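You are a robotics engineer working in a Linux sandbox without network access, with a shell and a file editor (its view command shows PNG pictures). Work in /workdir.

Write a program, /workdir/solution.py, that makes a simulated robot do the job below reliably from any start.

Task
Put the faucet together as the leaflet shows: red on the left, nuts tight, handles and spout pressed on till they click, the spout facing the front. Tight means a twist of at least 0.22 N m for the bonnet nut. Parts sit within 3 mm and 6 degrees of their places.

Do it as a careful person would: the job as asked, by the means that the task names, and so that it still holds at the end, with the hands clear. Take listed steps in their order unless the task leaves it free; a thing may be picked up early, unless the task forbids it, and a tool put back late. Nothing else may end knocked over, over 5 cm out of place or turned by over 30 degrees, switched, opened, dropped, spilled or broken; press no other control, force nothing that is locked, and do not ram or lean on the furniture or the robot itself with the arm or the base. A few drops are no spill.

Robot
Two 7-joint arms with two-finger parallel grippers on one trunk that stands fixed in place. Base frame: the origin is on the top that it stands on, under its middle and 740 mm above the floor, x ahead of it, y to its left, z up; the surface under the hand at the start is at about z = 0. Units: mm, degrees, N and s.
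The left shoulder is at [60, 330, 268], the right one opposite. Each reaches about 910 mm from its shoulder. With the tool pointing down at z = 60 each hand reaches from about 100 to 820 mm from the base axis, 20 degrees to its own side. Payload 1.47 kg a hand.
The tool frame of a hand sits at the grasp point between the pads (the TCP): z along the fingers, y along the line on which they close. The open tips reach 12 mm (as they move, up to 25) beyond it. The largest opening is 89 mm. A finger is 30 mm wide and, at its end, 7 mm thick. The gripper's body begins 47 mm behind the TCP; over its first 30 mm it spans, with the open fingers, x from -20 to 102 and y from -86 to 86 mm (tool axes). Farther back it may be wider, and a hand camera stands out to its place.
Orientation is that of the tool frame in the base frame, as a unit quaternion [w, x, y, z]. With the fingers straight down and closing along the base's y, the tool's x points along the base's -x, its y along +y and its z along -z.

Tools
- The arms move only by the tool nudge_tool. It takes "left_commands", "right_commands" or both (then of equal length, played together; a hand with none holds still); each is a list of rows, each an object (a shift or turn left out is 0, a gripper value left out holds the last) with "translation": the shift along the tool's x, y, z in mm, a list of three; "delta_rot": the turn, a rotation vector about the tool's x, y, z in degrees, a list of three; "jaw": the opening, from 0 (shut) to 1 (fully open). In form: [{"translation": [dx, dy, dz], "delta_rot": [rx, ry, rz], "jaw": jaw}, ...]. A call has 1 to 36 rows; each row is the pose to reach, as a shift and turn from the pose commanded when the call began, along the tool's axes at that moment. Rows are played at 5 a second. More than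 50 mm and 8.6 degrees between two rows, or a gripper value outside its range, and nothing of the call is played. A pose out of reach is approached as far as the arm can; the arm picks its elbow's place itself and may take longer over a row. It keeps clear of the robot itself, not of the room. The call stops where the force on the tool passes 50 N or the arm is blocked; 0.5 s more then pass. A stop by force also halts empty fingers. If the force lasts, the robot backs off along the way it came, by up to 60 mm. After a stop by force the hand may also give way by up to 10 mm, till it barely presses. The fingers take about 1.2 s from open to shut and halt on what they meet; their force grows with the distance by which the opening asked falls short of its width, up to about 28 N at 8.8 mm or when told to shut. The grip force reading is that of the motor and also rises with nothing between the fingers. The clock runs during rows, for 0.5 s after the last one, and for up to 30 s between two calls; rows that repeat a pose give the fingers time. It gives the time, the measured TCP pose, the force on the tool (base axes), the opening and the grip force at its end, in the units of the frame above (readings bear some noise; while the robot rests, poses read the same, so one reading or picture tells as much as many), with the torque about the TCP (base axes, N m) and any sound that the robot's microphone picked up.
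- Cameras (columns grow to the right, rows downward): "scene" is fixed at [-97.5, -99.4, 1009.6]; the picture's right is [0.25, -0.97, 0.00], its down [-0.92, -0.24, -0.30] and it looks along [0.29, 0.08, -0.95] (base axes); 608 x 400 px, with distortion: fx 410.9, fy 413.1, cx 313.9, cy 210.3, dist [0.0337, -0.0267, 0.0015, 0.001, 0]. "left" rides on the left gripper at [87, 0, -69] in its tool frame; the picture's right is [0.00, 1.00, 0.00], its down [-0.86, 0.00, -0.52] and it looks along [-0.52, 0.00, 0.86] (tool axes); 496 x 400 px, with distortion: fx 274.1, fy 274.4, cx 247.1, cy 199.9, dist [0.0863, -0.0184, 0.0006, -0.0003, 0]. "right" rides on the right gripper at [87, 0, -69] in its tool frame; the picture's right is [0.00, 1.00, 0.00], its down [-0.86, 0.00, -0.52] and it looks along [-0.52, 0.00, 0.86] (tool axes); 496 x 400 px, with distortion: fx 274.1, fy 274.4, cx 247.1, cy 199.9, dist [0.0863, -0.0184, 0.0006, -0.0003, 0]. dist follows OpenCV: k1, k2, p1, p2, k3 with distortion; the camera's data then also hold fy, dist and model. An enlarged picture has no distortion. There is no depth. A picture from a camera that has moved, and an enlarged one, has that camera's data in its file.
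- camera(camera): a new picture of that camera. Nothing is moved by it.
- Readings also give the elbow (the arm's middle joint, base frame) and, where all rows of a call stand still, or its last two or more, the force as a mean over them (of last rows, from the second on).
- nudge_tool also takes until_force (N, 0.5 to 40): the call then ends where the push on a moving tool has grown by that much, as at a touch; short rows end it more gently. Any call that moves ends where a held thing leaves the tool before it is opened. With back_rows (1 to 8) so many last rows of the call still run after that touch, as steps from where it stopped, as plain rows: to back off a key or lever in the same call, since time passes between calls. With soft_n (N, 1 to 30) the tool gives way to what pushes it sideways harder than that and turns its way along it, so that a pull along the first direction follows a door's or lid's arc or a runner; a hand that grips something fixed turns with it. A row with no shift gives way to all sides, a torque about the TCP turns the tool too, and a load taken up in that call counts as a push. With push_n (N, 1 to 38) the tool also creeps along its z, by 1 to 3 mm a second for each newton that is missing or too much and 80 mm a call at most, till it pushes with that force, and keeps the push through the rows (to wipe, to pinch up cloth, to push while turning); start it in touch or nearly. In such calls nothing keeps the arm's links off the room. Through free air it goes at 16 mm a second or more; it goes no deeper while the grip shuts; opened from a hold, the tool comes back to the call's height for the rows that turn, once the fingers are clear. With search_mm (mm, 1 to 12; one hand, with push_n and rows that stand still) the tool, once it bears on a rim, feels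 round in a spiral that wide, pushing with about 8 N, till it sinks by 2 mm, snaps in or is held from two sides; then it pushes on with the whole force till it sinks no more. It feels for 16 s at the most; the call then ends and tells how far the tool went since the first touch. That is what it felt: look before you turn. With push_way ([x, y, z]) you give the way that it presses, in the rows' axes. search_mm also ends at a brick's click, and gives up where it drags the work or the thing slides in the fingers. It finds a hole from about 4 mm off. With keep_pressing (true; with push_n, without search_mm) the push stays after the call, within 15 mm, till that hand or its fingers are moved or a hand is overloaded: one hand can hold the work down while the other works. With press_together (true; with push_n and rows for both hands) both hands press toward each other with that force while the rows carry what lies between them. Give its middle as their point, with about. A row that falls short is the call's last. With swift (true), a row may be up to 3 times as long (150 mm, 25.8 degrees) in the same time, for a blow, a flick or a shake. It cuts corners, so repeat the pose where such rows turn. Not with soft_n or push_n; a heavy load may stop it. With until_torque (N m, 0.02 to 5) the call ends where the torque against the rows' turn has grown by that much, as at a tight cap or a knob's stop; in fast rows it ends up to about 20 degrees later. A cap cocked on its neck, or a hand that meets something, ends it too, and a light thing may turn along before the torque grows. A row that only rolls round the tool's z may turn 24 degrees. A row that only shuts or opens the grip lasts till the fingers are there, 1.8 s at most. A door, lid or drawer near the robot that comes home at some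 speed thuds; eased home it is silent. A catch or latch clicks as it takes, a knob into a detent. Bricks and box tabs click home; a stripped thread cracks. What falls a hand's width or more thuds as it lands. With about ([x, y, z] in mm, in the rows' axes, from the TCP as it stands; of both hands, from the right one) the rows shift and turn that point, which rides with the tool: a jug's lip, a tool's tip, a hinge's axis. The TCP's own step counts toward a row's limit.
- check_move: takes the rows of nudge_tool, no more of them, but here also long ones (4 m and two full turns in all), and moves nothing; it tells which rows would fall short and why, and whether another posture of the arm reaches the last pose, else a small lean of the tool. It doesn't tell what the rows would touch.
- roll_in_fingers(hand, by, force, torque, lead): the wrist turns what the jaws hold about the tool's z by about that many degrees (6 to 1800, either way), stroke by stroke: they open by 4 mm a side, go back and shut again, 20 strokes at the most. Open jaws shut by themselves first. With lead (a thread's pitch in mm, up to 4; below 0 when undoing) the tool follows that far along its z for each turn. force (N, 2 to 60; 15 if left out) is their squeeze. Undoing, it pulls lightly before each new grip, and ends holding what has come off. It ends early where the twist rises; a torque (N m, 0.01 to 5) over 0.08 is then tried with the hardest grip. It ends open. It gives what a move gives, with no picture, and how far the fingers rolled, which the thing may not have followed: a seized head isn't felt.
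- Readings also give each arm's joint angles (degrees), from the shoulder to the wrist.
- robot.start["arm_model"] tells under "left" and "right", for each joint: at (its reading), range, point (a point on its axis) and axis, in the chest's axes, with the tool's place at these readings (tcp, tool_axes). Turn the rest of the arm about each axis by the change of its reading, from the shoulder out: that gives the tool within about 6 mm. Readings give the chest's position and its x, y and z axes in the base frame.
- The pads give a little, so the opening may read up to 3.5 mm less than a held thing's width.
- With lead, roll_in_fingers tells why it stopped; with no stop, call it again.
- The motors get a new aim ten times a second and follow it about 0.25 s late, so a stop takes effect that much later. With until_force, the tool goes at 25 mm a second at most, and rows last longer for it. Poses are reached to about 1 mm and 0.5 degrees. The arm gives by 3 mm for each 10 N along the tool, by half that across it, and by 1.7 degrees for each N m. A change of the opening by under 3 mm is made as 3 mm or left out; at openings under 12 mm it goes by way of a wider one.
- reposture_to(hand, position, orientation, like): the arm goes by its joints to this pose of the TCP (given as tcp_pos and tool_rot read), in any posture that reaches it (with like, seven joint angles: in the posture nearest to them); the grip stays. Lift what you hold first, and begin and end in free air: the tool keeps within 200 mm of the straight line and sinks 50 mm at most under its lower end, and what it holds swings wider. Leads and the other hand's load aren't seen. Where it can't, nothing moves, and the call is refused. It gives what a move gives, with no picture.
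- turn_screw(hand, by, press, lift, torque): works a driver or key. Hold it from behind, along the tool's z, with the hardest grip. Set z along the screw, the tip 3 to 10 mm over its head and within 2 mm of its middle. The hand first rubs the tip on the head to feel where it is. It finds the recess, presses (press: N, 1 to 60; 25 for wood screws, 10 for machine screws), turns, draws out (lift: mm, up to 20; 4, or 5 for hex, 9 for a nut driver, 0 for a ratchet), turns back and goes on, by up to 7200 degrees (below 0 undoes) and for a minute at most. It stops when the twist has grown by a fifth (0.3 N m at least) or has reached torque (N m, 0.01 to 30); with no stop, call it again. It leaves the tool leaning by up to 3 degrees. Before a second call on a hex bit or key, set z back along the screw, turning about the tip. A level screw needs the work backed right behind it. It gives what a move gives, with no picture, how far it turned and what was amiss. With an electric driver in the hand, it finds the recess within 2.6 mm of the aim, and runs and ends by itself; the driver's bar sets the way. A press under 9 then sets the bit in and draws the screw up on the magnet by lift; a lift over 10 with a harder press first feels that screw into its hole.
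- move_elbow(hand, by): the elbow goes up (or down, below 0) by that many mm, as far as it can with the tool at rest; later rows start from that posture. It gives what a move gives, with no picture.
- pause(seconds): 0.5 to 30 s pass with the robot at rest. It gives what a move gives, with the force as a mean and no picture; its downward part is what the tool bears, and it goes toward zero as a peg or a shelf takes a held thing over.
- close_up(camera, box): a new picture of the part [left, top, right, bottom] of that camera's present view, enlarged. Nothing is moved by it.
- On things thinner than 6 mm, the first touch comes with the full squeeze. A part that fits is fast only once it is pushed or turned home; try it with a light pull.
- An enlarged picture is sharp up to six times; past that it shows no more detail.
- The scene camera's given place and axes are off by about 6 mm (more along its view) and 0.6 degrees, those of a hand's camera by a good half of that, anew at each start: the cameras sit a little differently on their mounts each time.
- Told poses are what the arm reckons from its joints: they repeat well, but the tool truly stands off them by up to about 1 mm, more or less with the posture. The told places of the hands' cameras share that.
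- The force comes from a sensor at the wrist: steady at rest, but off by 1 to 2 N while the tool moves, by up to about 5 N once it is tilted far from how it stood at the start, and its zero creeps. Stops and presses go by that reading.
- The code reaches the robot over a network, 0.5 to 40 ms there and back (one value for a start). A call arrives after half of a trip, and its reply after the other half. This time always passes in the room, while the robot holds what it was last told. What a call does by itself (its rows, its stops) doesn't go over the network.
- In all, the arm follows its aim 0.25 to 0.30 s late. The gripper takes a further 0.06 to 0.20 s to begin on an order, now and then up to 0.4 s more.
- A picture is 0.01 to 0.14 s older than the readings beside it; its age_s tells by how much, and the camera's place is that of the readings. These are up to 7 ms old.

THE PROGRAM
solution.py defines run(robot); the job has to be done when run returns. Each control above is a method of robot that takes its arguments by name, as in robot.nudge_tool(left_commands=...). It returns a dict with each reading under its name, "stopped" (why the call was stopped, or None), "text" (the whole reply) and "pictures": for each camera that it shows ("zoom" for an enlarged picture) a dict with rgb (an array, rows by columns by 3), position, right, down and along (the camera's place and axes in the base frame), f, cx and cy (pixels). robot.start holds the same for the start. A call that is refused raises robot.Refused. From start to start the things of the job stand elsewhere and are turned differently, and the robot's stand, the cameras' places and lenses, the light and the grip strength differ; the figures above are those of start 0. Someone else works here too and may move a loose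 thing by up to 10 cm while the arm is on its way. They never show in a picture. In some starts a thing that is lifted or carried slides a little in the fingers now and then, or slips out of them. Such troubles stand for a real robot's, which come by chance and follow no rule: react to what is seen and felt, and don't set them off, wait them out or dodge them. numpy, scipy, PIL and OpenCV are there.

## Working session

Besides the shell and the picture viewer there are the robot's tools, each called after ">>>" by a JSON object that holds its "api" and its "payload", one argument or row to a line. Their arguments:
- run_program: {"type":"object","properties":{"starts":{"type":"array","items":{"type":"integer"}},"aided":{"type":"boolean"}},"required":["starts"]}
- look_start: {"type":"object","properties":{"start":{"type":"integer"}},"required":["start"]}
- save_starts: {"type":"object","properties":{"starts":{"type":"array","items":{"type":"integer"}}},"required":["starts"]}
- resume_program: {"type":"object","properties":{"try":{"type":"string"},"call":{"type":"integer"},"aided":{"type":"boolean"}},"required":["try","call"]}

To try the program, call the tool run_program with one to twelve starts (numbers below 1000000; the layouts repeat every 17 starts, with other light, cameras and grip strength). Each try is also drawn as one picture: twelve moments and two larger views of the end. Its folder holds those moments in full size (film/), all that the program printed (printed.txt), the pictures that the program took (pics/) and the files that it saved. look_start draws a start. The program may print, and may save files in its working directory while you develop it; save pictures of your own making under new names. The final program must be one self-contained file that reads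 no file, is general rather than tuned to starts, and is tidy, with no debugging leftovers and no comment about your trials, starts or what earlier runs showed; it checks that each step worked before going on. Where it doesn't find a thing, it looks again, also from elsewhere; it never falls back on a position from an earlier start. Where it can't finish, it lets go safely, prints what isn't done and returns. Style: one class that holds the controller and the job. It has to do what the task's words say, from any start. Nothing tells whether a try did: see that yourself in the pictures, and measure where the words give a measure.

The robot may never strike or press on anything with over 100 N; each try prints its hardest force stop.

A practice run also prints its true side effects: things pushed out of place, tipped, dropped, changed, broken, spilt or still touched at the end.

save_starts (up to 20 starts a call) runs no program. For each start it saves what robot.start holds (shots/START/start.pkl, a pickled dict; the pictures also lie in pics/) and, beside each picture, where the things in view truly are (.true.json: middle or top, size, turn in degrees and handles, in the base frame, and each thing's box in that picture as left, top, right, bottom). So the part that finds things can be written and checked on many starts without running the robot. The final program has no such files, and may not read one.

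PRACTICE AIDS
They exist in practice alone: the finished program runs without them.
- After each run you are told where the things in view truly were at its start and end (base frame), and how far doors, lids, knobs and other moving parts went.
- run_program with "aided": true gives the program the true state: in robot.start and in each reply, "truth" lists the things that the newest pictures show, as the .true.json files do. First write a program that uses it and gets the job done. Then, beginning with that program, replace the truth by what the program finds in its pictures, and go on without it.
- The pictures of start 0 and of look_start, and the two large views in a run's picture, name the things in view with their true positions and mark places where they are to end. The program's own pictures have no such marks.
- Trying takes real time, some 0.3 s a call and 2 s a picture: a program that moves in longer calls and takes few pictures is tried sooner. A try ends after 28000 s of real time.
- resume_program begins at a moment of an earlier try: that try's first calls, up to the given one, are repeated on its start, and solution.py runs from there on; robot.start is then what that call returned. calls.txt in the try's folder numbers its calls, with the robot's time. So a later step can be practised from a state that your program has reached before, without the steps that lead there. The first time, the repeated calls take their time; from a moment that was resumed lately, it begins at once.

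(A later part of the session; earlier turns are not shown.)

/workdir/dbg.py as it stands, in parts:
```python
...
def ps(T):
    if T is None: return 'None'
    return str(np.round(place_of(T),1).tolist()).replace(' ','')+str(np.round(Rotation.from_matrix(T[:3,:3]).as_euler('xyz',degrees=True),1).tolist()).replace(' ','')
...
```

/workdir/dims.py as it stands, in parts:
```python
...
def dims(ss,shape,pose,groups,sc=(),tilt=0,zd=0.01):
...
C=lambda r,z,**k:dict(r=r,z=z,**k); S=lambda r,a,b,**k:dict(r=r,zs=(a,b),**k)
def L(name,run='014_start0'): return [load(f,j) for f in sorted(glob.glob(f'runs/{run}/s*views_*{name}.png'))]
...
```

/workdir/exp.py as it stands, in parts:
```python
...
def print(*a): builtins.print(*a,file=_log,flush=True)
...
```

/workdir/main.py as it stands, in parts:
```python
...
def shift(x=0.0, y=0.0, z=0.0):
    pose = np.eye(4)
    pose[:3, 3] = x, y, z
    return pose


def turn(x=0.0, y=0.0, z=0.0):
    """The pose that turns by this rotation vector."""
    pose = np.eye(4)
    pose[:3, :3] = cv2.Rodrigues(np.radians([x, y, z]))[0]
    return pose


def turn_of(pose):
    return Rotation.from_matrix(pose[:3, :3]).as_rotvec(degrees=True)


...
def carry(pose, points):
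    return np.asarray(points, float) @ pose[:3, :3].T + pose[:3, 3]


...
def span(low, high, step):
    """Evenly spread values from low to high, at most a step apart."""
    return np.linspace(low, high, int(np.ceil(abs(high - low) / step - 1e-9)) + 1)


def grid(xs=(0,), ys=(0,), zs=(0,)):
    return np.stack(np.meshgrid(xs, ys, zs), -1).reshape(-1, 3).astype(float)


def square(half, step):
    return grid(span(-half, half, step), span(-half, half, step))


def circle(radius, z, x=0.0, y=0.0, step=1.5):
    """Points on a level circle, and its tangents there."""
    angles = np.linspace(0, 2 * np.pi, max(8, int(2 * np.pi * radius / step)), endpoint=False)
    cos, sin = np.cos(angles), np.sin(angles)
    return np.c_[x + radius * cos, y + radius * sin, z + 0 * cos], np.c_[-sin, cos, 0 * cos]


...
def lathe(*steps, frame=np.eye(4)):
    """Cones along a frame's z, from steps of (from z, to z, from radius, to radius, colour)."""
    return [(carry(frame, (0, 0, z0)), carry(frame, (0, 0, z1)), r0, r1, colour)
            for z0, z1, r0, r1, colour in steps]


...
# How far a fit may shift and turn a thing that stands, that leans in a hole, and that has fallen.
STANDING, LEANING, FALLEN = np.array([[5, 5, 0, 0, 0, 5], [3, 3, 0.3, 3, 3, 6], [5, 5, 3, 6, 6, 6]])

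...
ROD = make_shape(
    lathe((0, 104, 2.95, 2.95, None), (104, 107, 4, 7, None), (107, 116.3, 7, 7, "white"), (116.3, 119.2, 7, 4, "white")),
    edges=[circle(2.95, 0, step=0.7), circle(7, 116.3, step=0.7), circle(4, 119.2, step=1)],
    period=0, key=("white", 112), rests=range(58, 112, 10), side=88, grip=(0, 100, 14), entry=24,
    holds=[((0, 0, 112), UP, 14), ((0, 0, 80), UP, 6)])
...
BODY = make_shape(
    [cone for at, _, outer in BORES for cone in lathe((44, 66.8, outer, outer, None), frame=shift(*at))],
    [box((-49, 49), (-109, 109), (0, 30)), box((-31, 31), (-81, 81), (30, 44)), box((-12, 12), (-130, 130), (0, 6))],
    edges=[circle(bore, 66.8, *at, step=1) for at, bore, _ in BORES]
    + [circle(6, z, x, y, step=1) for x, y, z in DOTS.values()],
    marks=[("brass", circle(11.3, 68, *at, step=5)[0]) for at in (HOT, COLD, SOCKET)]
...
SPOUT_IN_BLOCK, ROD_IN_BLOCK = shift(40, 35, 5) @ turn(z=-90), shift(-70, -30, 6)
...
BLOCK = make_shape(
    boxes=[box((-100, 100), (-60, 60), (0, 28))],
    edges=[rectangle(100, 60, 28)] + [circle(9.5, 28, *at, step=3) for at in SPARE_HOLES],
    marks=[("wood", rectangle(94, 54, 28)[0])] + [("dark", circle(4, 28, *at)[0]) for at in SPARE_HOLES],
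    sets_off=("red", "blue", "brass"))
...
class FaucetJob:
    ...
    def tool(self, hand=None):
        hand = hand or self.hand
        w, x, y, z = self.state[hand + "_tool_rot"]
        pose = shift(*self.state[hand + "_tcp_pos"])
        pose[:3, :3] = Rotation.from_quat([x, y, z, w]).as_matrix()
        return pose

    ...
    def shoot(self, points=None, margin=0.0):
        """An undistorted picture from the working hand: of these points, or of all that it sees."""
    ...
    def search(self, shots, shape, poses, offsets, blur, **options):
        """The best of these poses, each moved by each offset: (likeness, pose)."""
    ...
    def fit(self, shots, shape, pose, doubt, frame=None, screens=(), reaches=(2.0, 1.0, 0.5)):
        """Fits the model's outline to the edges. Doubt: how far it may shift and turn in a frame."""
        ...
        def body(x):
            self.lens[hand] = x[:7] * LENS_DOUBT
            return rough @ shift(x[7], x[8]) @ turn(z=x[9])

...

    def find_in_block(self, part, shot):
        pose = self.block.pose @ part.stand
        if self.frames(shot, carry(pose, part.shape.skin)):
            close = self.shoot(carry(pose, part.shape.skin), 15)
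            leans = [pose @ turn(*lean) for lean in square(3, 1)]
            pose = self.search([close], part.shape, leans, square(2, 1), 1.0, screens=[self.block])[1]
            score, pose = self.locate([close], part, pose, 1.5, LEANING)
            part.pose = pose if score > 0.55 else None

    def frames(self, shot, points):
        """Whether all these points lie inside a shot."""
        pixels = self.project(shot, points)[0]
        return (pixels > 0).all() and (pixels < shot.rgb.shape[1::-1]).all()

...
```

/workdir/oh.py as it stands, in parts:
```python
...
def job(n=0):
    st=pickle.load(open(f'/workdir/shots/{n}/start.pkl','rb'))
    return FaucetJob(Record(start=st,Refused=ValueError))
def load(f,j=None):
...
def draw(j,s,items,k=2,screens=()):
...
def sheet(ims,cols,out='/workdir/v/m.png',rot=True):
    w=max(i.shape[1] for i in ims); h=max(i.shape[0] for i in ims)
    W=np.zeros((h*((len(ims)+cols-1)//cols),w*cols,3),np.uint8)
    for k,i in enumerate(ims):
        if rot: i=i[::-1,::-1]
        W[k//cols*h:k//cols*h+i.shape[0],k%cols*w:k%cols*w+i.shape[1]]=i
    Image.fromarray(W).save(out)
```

View /workdir/runs/015_start0/film.png

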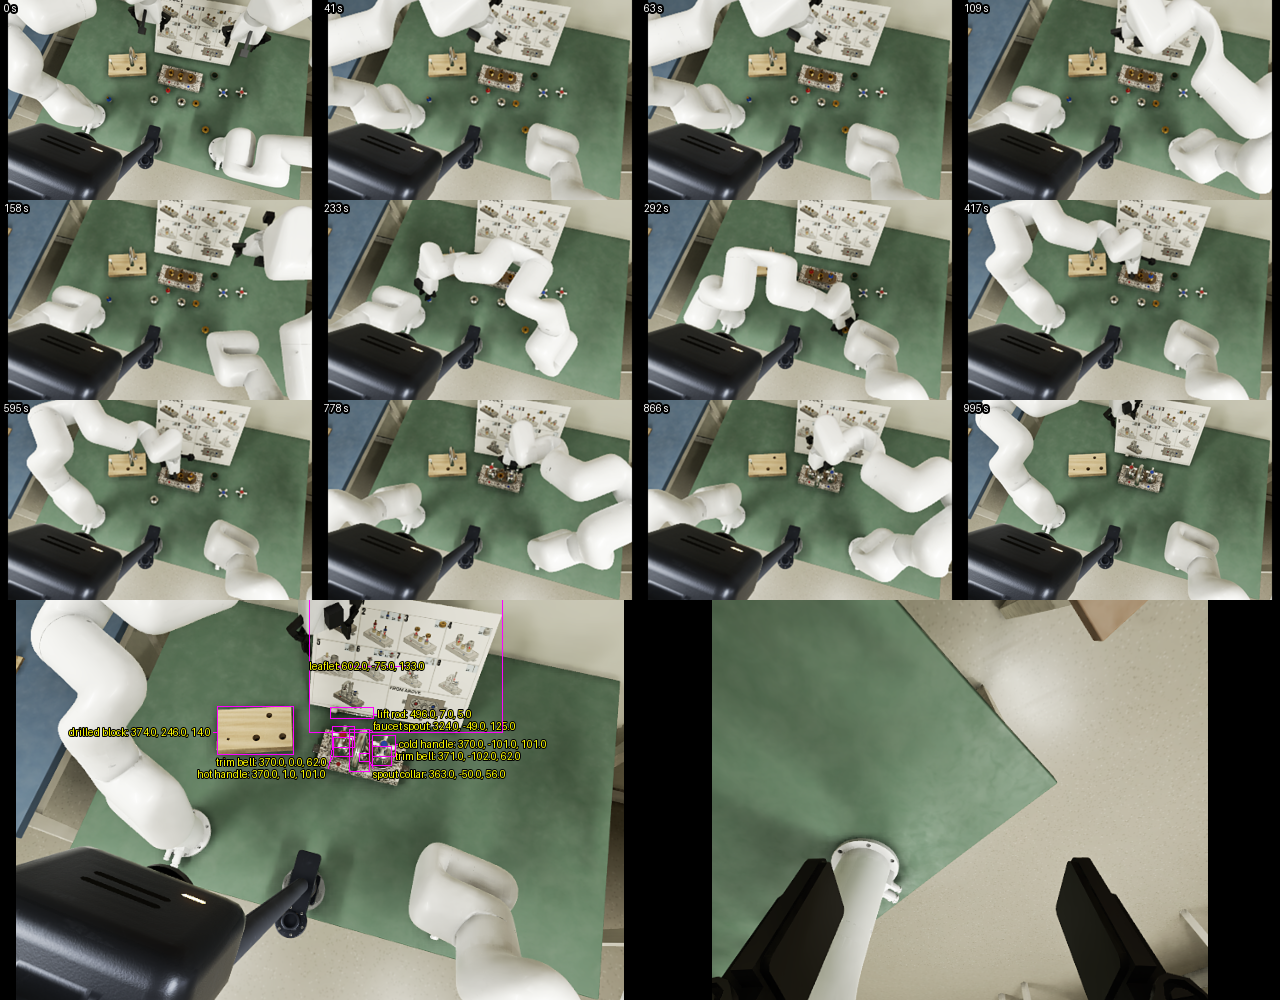

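```bash
cd /workdir; cat > t5.py <<'E'
from oh import *
j=job(); ims=[]
R='runs/015_start0/'
s=load(R+'s119',j); ims.append(draw(j,s,[],1.5))
s=load(R+'s120',j); ims.append(draw(j,s,[(ROD,s.tool@j.held.pose)],1.5))
s=load(R+'s121',j); ims.append(draw(j,s,[],1.5)); ims.append(draw(j,s,[(ROD,s.tool@j.held.pose),(BODY,j.body.pose)],1.5))
sheet(ims,2)
E
python3 t5.py
```

```text
(no output)
```

View /workdir/v/m.png

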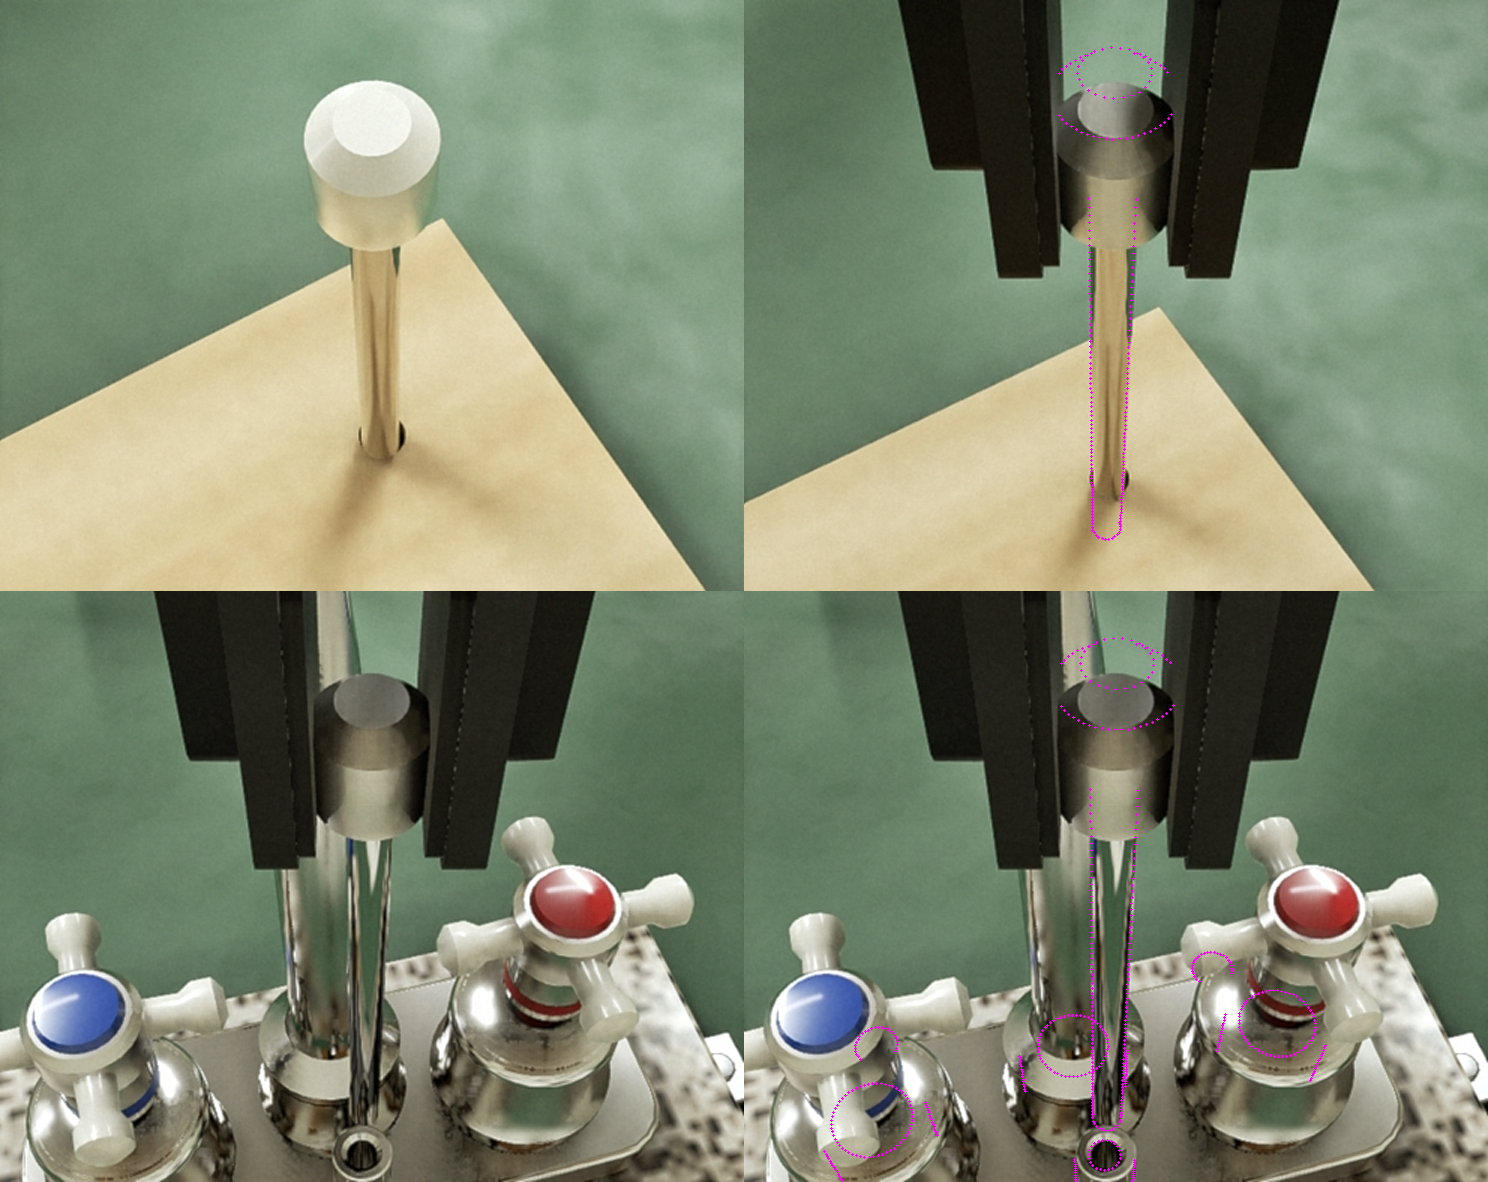

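```bash
cd /workdir; cat dims.py; cat build.py; ls runs/014*/ | head -80; sed -n '/choose hot bonnet/,/measure hot bonnet/p' runs/015_start0/log.txt | grep roll | cut -c1-330
```

```text
from oh import *
import copy
j=job()
def group(shape,g):
    s=copy.copy(shape); s.spine=np.zeros((0,7)); s.edge_points=s.edge_ways=np.zeros((0,3))
    frames=g.get('frames',[np.eye(4)])
    if 'z' in g:
        p,w=circle(g['r'],g['z'],step=0.5)
        s.edge_points=np.vstack([carry(F,p) for F in frames]); s.edge_ways=np.vstack([w@F[:3,:3].T for F in frames])
    else:
        s.spine=np.array([np.r_[carry(F,(0,0,z)),F[:3,2],g['r']] for F in frames for z in span(*g['zs'],0.5)])
    s.cones=s.cones.copy(); s.cones[:,7:]-=0.6
    return s
def dims(ss,shape,pose,groups,sc=(),tilt=0,zd=0.01):
    x=np.zeros(6+3*len(ss))
    def P(x,k): return shift(*x[6+3*k:9+3*k]*0.1)@pose@shift(x[0]*3,x[1]*3,x[2]*zd)@turn(x[3]*tilt,x[4]*tilt,x[5]*(shape.period>0))
    for reach in (1,0.7,0.4):
        G=[group(shape,g) for g in groups]
        M=[[j.match(s,gs,P(x,k),reach,sc) for gs in G] for k,s in enumerate(ss)]
        def res(v):
            out=[v[:len(x)],v[len(x):]*0.5]
            for k,s in enumerate(ss):
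                for i,g in enumerate(groups):
                    p,px,n=M[k][i]
                    if not len(p): continue
                    dr,dz,dh=v[len(x)+3*i:len(x)+3*i+3]
                    Fs=g.get('frames',[np.eye(4)])
                    loc=np.array([carry(inv(F),p) for F in Fs]); b=(norm(loc[...,:2],axis=2)+1e3*(loc[...,2]<-1)).argmin(0)
                    l=loc[b,np.arange(len(p))]; l=l+np.c_[unit(l[:,:2])*dr,np.full(len(l),dz)]
                    Fs=np.array(Fs)[b]; q=np.einsum('nij,nj->ni',Fs[:,:3,:3],l)+Fs[:,:3,3]
                    if len(g.get('frames',[]))>1: q[:,2]+=dh
                    out.append(j.misfit([s],[(q,px,n)],P(v,k),1.5))
            return np.concatenate(out)
        v=least_squares(res,np.r_[x,np.zeros(3*len(groups))]).x
        x=v[:len(x)]
        for i,g in enumerate(groups):
            dr,dz,dh=v[len(x)+3*i:len(x)+3*i+3]; g['r']+=dr; g['dh']=dh
            if 'z' in g: g['z']+=dz
    print(ps(P(x,0)),x[6:]*.1)
    for g in groups:
        gs=group(shape,g); gs.marks={}
        print('   ',{k:(round(float(v),2) if np.isscalar(v) else v) for k,v in g.items() if k!='frames' and (k!='dh' or abs(v)>1e-3)},[round(float(j.likeness(s,gs,P(x,k),grid(),0.2,sc)[0]),2) for k,s in enumerate(ss)])
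    return [draw(j,s,[(group(shape,g),P(x,k)) for g in groups],1.15,sc) for k,s in enumerate(ss)]
C=lambda r,z,**k:dict(r=r,z=z,**k); S=lambda r,a,b,**k:dict(r=r,zs=(a,b),**k)
def L(name,run='014_start0'): return [load(f,j) for f in sorted(glob.glob(f'runs/{run}/s*views_*{name}.png'))]
if __name__=='__main__':
    A=[shift(z=22)@turn(z=y)@turn(y=90) for y in (0,90,180,270)]
    ims=dims(L('handle'),j.parts[8].shape,shift(343.5,-281.4,.5)@turn(z=-33.3),[C(8.8,30.5),C(11.7,29),C(9.9,30.3),C(11,2),C(11,6.5),S(3.9,13,18,frames=A),S(5.3,22.5,25.5,frames=A),C(5.3,26.3,frames=A),S(11,1,14)])
    dims(L('cartridge'),j.parts[0].shape,shift(283.5,-4.6,.5),[C(9.2,4.6),C(9.2,7.5),C(11.8,23.5),C(11.8,26.7),C(4,57),S(9.1,9,22),S(5.4,28,39),S(5,42,54),C(5.2,41),C(8.6,0.5)])
    dims(L('nut'),NUT,shift(257.1,-159.4,.5),[C(6.1,14),C(16,14),C(17,0.5),S(17,1,12)])
    dims(L('bell'),BELL,shift(240.1,-86.6,.5),[C(6.75,37),C(20.5,29.5),C(24,0.3),S(21,7,27)])
    dims(L('collar'),COLLAR,shift(429.9,-220.6,.5),[C(14.1,23.5),C(17,23.5),C(19.5,0.3),S(17.1,7,23)])
    ss=L('rod'); ims+=dims(ss,ROD,shift(323.9,301.6,6.1)@turn(z=-67)@turn(y=1.4)@turn(x=-2.4),[S(2.8,30,100),S(7,108,115),C(4.5,119),C(7,116.5),C(7,107)],[j.block],tilt=2)
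    ss=L('spout','014_start11')
    ims+=[draw(j,s,[],1.15) for s in ss]
    ss=L('block','014_start11'); T=shift(355,341)@turn(z=-90)
    for s in ss:
        print([tuple(np.round(carry(inv(T),p)[:2],1).tolist()) for p in j.blobs(s,j.layer(s,'smooth').max(2)<95,28.5,150,400)])
    ims+=[draw(j,s,[(BLOCK,T)],1.15) for s in ss]
    sheet(ims,3,rot=False)
import sys,glob
src=''.join(open(f).read() for f in sorted(glob.glob('/workdir/src/*.py')))
open('/workdir/main.py','w').write(src)
if 'final' not in sys.argv:
    src+=open('/workdir/dbg.py').read()
    for a in sys.argv[1:]: src+=open(a).read()
open('/workdir/solution.py','w').write(src)
compile(src,'solution.py','exec')
runs/014_start0/:
calls.txt
film
film.png
log.txt
pics
printed.txt
s001_look_from.pkl
s001_look_from.png
s002_calibrate.pkl
s002_calibrate.png
s003_calibrate.pkl
s003_calibrate.png
s004_calibrate.pkl
s004_calibrate.png
s005_calibrate.pkl
s005_calibrate.png
s006_calibrate.pkl
s006_calibrate.png
s007_calibrate.pkl
s007_calibrate.png
s008_look_from.pkl
s008_look_from.png
s009_read_spout.pkl
s009_read_spout.png
s010_read_lift_rod.pkl
s010_read_lift_rod.png
s011_identify.pkl
s011_identify.png
s012_identify.pkl
s012_identify.png
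s013_identify.pkl
s013_identify.png
s014_identify.pkl
s014_identify.png
s015_identify.pkl
s015_identify.png
s016_identify.pkl
s016_identify.png
s017_identify.pkl
s017_identify.png
s018_identify.pkl
s018_identify.png
s019_identify.pkl
s019_identify.png
s020_look_from.pkl
s020_look_from.png
s021_read_lift_rod.pkl
s021_read_lift_rod.png
s022_identify.pkl
s022_identify.png
s023_identify.pkl
s023_identify.png
s024_identify.pkl
s024_identify.png
s025_look_from.pkl
s025_look_from.png
s026_look_from.pkl
s026_look_from.png
s027_identify.pkl
s027_identify.png
s028_identify.pkl
s028_identify.png
s029_look_from.pkl
s029_look_from.png
s030_calibrate.pkl
s030_calibrate.png
s031_calibrate.pkl
s031_calibrate.png
s032_calibrate.pkl
s032_calibrate.png
s033_calibrate.pkl
s033_calibrate.png
s034_calibrate.pkl
s034_calibrate.png
s035_calibrate.pkl
s035_calibrate.png
s036_look_from.pkl
s036_look_from.png
s037_identify.pkl
   #174 333.3 l roll_0 {'by': 180,'lead': 1.5,'torque': 0.32} [370.5,1.7,93.8][0.0,0.1,45.1] F[-0.5,0.3,-0.3] o50.4 g0.0 j[3,0,-88]  ['fingers rolled: 180.0','strokes: 2']
   #177 348.4 l roll_0 {'by': 180,'lead': 1.5,'torque': 0.32} [370.3,1.6,92.2][-0.0,-0.1,45.0] F[-0.7,0.1,-0.5] o50.4 g0.0 j[18,-4,-85]  ['fingers rolled: 180.0','strokes: 2']
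   #180 363.6 l roll_0 {'by': 180,'lead': 1.5,'torque': 0.32} [369.7,0.9,92.1][-0.1,0.0,44.8] F[-0.8,0.3,-0.2] o50.4 g0.2 j[21,-5,-85]  ['fingers rolled: 180.0','strokes: 2']
   #183 378.7 l roll_0 {'by': 180,'lead': 1.5,'torque': 0.32} [370.2,1.3,91.4][0.2,0.2,44.9] F[-0.9,0.2,-0.5] o50.4 g0.0 j[24,-6,-84]  ['fingers rolled: 180.0','strokes: 2']
   #186 393.8 l roll_0 {'by': 180,'lead': 1.5,'torque': 0.32} [370.0,1.3,90.6][-0.3,-0.0,44.8] F[-1.0,0.3,-0.3] o50.4 g0.0 j[26,-6,-84]  ['fingers rolled: 180.0','strokes: 2']
   #189 417.2 l roll_0 {'by': 180,'lead': 1.5,'torque': 0.32} [369.7,1.0,90.1][-0.3,-0.4,104.5] F[-0.8,0.3,0.1] o50.0 g0.0 j[21,-6,-24] the twist at the wrist rose to the torque asked for ['fingers rolled: 132.0','strokes: 3']
```

```bash
cd /workdir; python3 - <<'E'
import re
def sub(f,a,b):
    s=open(f).read(); assert s.count(a)==1,(f,a,s.count(a)); open(f,'w').write(s.replace(a,b))
open('ed.py','w').write('''def sub(f,a,b):
    f='/workdir/src/'+dict(a='a_head',b='b_move',c='c_see',d='d_find',e='e_plan',f='f_job')[f]+'.py' if len(f)==1 else f
    s=open(f).read(); assert s.count(a)==1,(f,a,s.count(a)); open(f,'w').write(s.replace(a,b))
def method(name,text):
    """replace (or with text='' delete) a method of the class"""
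    import glob,re
    for f in sorted(glob.glob('/workdir/src/*.py')):
        s=open(f).read()
        m=re.search(r'(    @staticmethod\\n)?    def '+name+r'\\(.*?\\n(?=\\n    (def|@|#)|\\n\\n|\\Z)',s,re.S)
        if m:
            t=text.strip('\\n')
            open(f,'w').write(s[:m.start()]+t+'\\n'+s[m.end():] if t else s[:m.start()-1]+s[m.end():]); return
    raise KeyError(name)
''')
E
python3 - <<'E'
from ed import *
sub('a','''    lathe((0, 104, 2.95, 2.95, None), (104, 107, 4, 7, None), (107, 116.3, 7, 7, "white"), (116.3, 119.2, 7, 4, "white")),
    edges=[circle(2.95, 0, step=0.7), circle(7, 116.3, step=0.7), circle(4, 119.2, step=1)],''',
'''    lathe((0, 104, 2.95, 2.95, None), (104, 107, 4, 7, None), (107, 116.3, 7, 7, None), (116.3, 119.2, 7, 4, "odd")),
    edges=[circle(r, z, step=0.5) for r, z in ((2.95, 0), (7, 107), (7, 116.3), (4, 119.2))],''')
sub('a','[3, 3, 0.3, 3, 3, 6]','[0.2, 0.2, 0.1, 3, 3, 6]')
sub('a','''def turn_of(pose):''','''def about(frame, move):
    """The same move, made in the axes of a frame and about its origin."""
    return frame @ move @ inv(frame)


def turn_of(pose):''')
method('find_in_block','''
    def lean_in_block(self, shots, part):
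        """The pose of a part that leans in its hole of the block: (likeness, pose)."""
        pose, screens = self.block.pose @ part.stand, [self.block]
        hole = pose @ shift(z=11)
        for leans, blur in ((square(4, 1), 1.2), (grid(zs=span(-12, 12, 1.5) * bool(part.shape.period)), 1.0),
                            (square(1.2, 0.4), 0.5)):
            poses = [about(hole, turn(*lean)) @ pose for lean in np.unique(leans, axis=0)]
            pose = self.search(shots, part.shape, poses, square(0.5, 0.5), blur, screens=screens)[1]
        pose = self.fit(shots, part.shape, pose, LEANING, hole, screens, (1.0, 0.5))
        return self.search(shots, part.shape, [pose], grid(), 0.5, screens=screens)

    def find_in_block(self, part, shot):
        skin = carry(self.block.pose @ part.stand, part.shape.skin)
        if self.frames(shot, skin):
            score, pose = self.lean_in_block([self.shoot(skin, 15)], part)
            part.pose = pose if score > 0.5 else None
''')
E
cat > t5.py <<'E'
from dims import *
ims=[]
ss=L('views_lift_rod'[6:]); 
ims+=dims(ss,ROD,shift(323.9,301.6,6.1)@turn(z=-67)@turn(y=1.4)@turn(x=-2.4),[S(2.95,30,100),S(7,108,115),C(4,119.2),C(7,116.3),C(7,107)],[j.block],tilt=2)
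R='runs/015_start0/'
s=load(R+'s118',j); print(ps(j.block.pose)); b=j.fit([s],BLOCK,j.block.pose,STANDING); print(ps(b),ps(b@ROD_IN_BLOCK)); ims.append(draw(j,s,[(BLOCK,b)],1.15))
s=load(R+'s119',j); j.block.pose=b; t=time.time(); sc,p=j.lean_in_block([s],j.rod); print(sc,ps(p),time.time()-t); ims.append(draw(j,s,[(ROD,p)],1.15))
for f,part in (('s009',j.spout),('s010',j.rod),('s120',j.rod)):
    s=load(R+f,j); t=time.time(); 
    if f=='s120': j.block.pose=b
    sc,p=j.lean_in_block([s],part); print(sc,ps(p),time.time()-t); ims.append(draw(j,s,[(part.shape,p)],1.15))
sheet(ims,3)
E
python3 t5.py
```

```text
[324.2,302.7,6.2][-2.1,1.9,-67.0] [ 0.23 -0.03  0.05 -0.19 -0.03  0.03 -0.04  0.06 -0.08]
    {'r': 2.91, 'zs': (30, 100)} [0.77, 0.0, 0.93]
    {'r': 6.92, 'zs': (108, 115)} [0.88, 0.0, 0.93]
    {'r': 4.02, 'z': 119.34} [0.58, 0.54, 0.6]
    {'r': 7.06, 'z': 116.33} [0.89, 0.8, 0.77]
    {'r': 7.18, 'z': 107.2} [0.34, 0.35, 0.34]
[374.7,246.5,0.0][0.0,0.0,-71.8]
[374.0,246.2,0.0][0.0,0.0,-72.1] [323.9,303.5,6.0][0.0,0.0,-72.1]
0.8142857959268727 [323.3,303.7,6.1][-2.2,2.2,-71.7] 1.259164571762085
0.742478309815247 [420.7,219.8,5.0][-0.2,1.2,-162.4] 4.175036907196045
0.8091223700594531 [324.3,305.0,6.0][-1.9,2.8,-71.2] 0.6119422912597656
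0.5749704939687722 [324.6,301.8,6.1][-4.5,-4.1,-75.9] 1.3058340549468994
```

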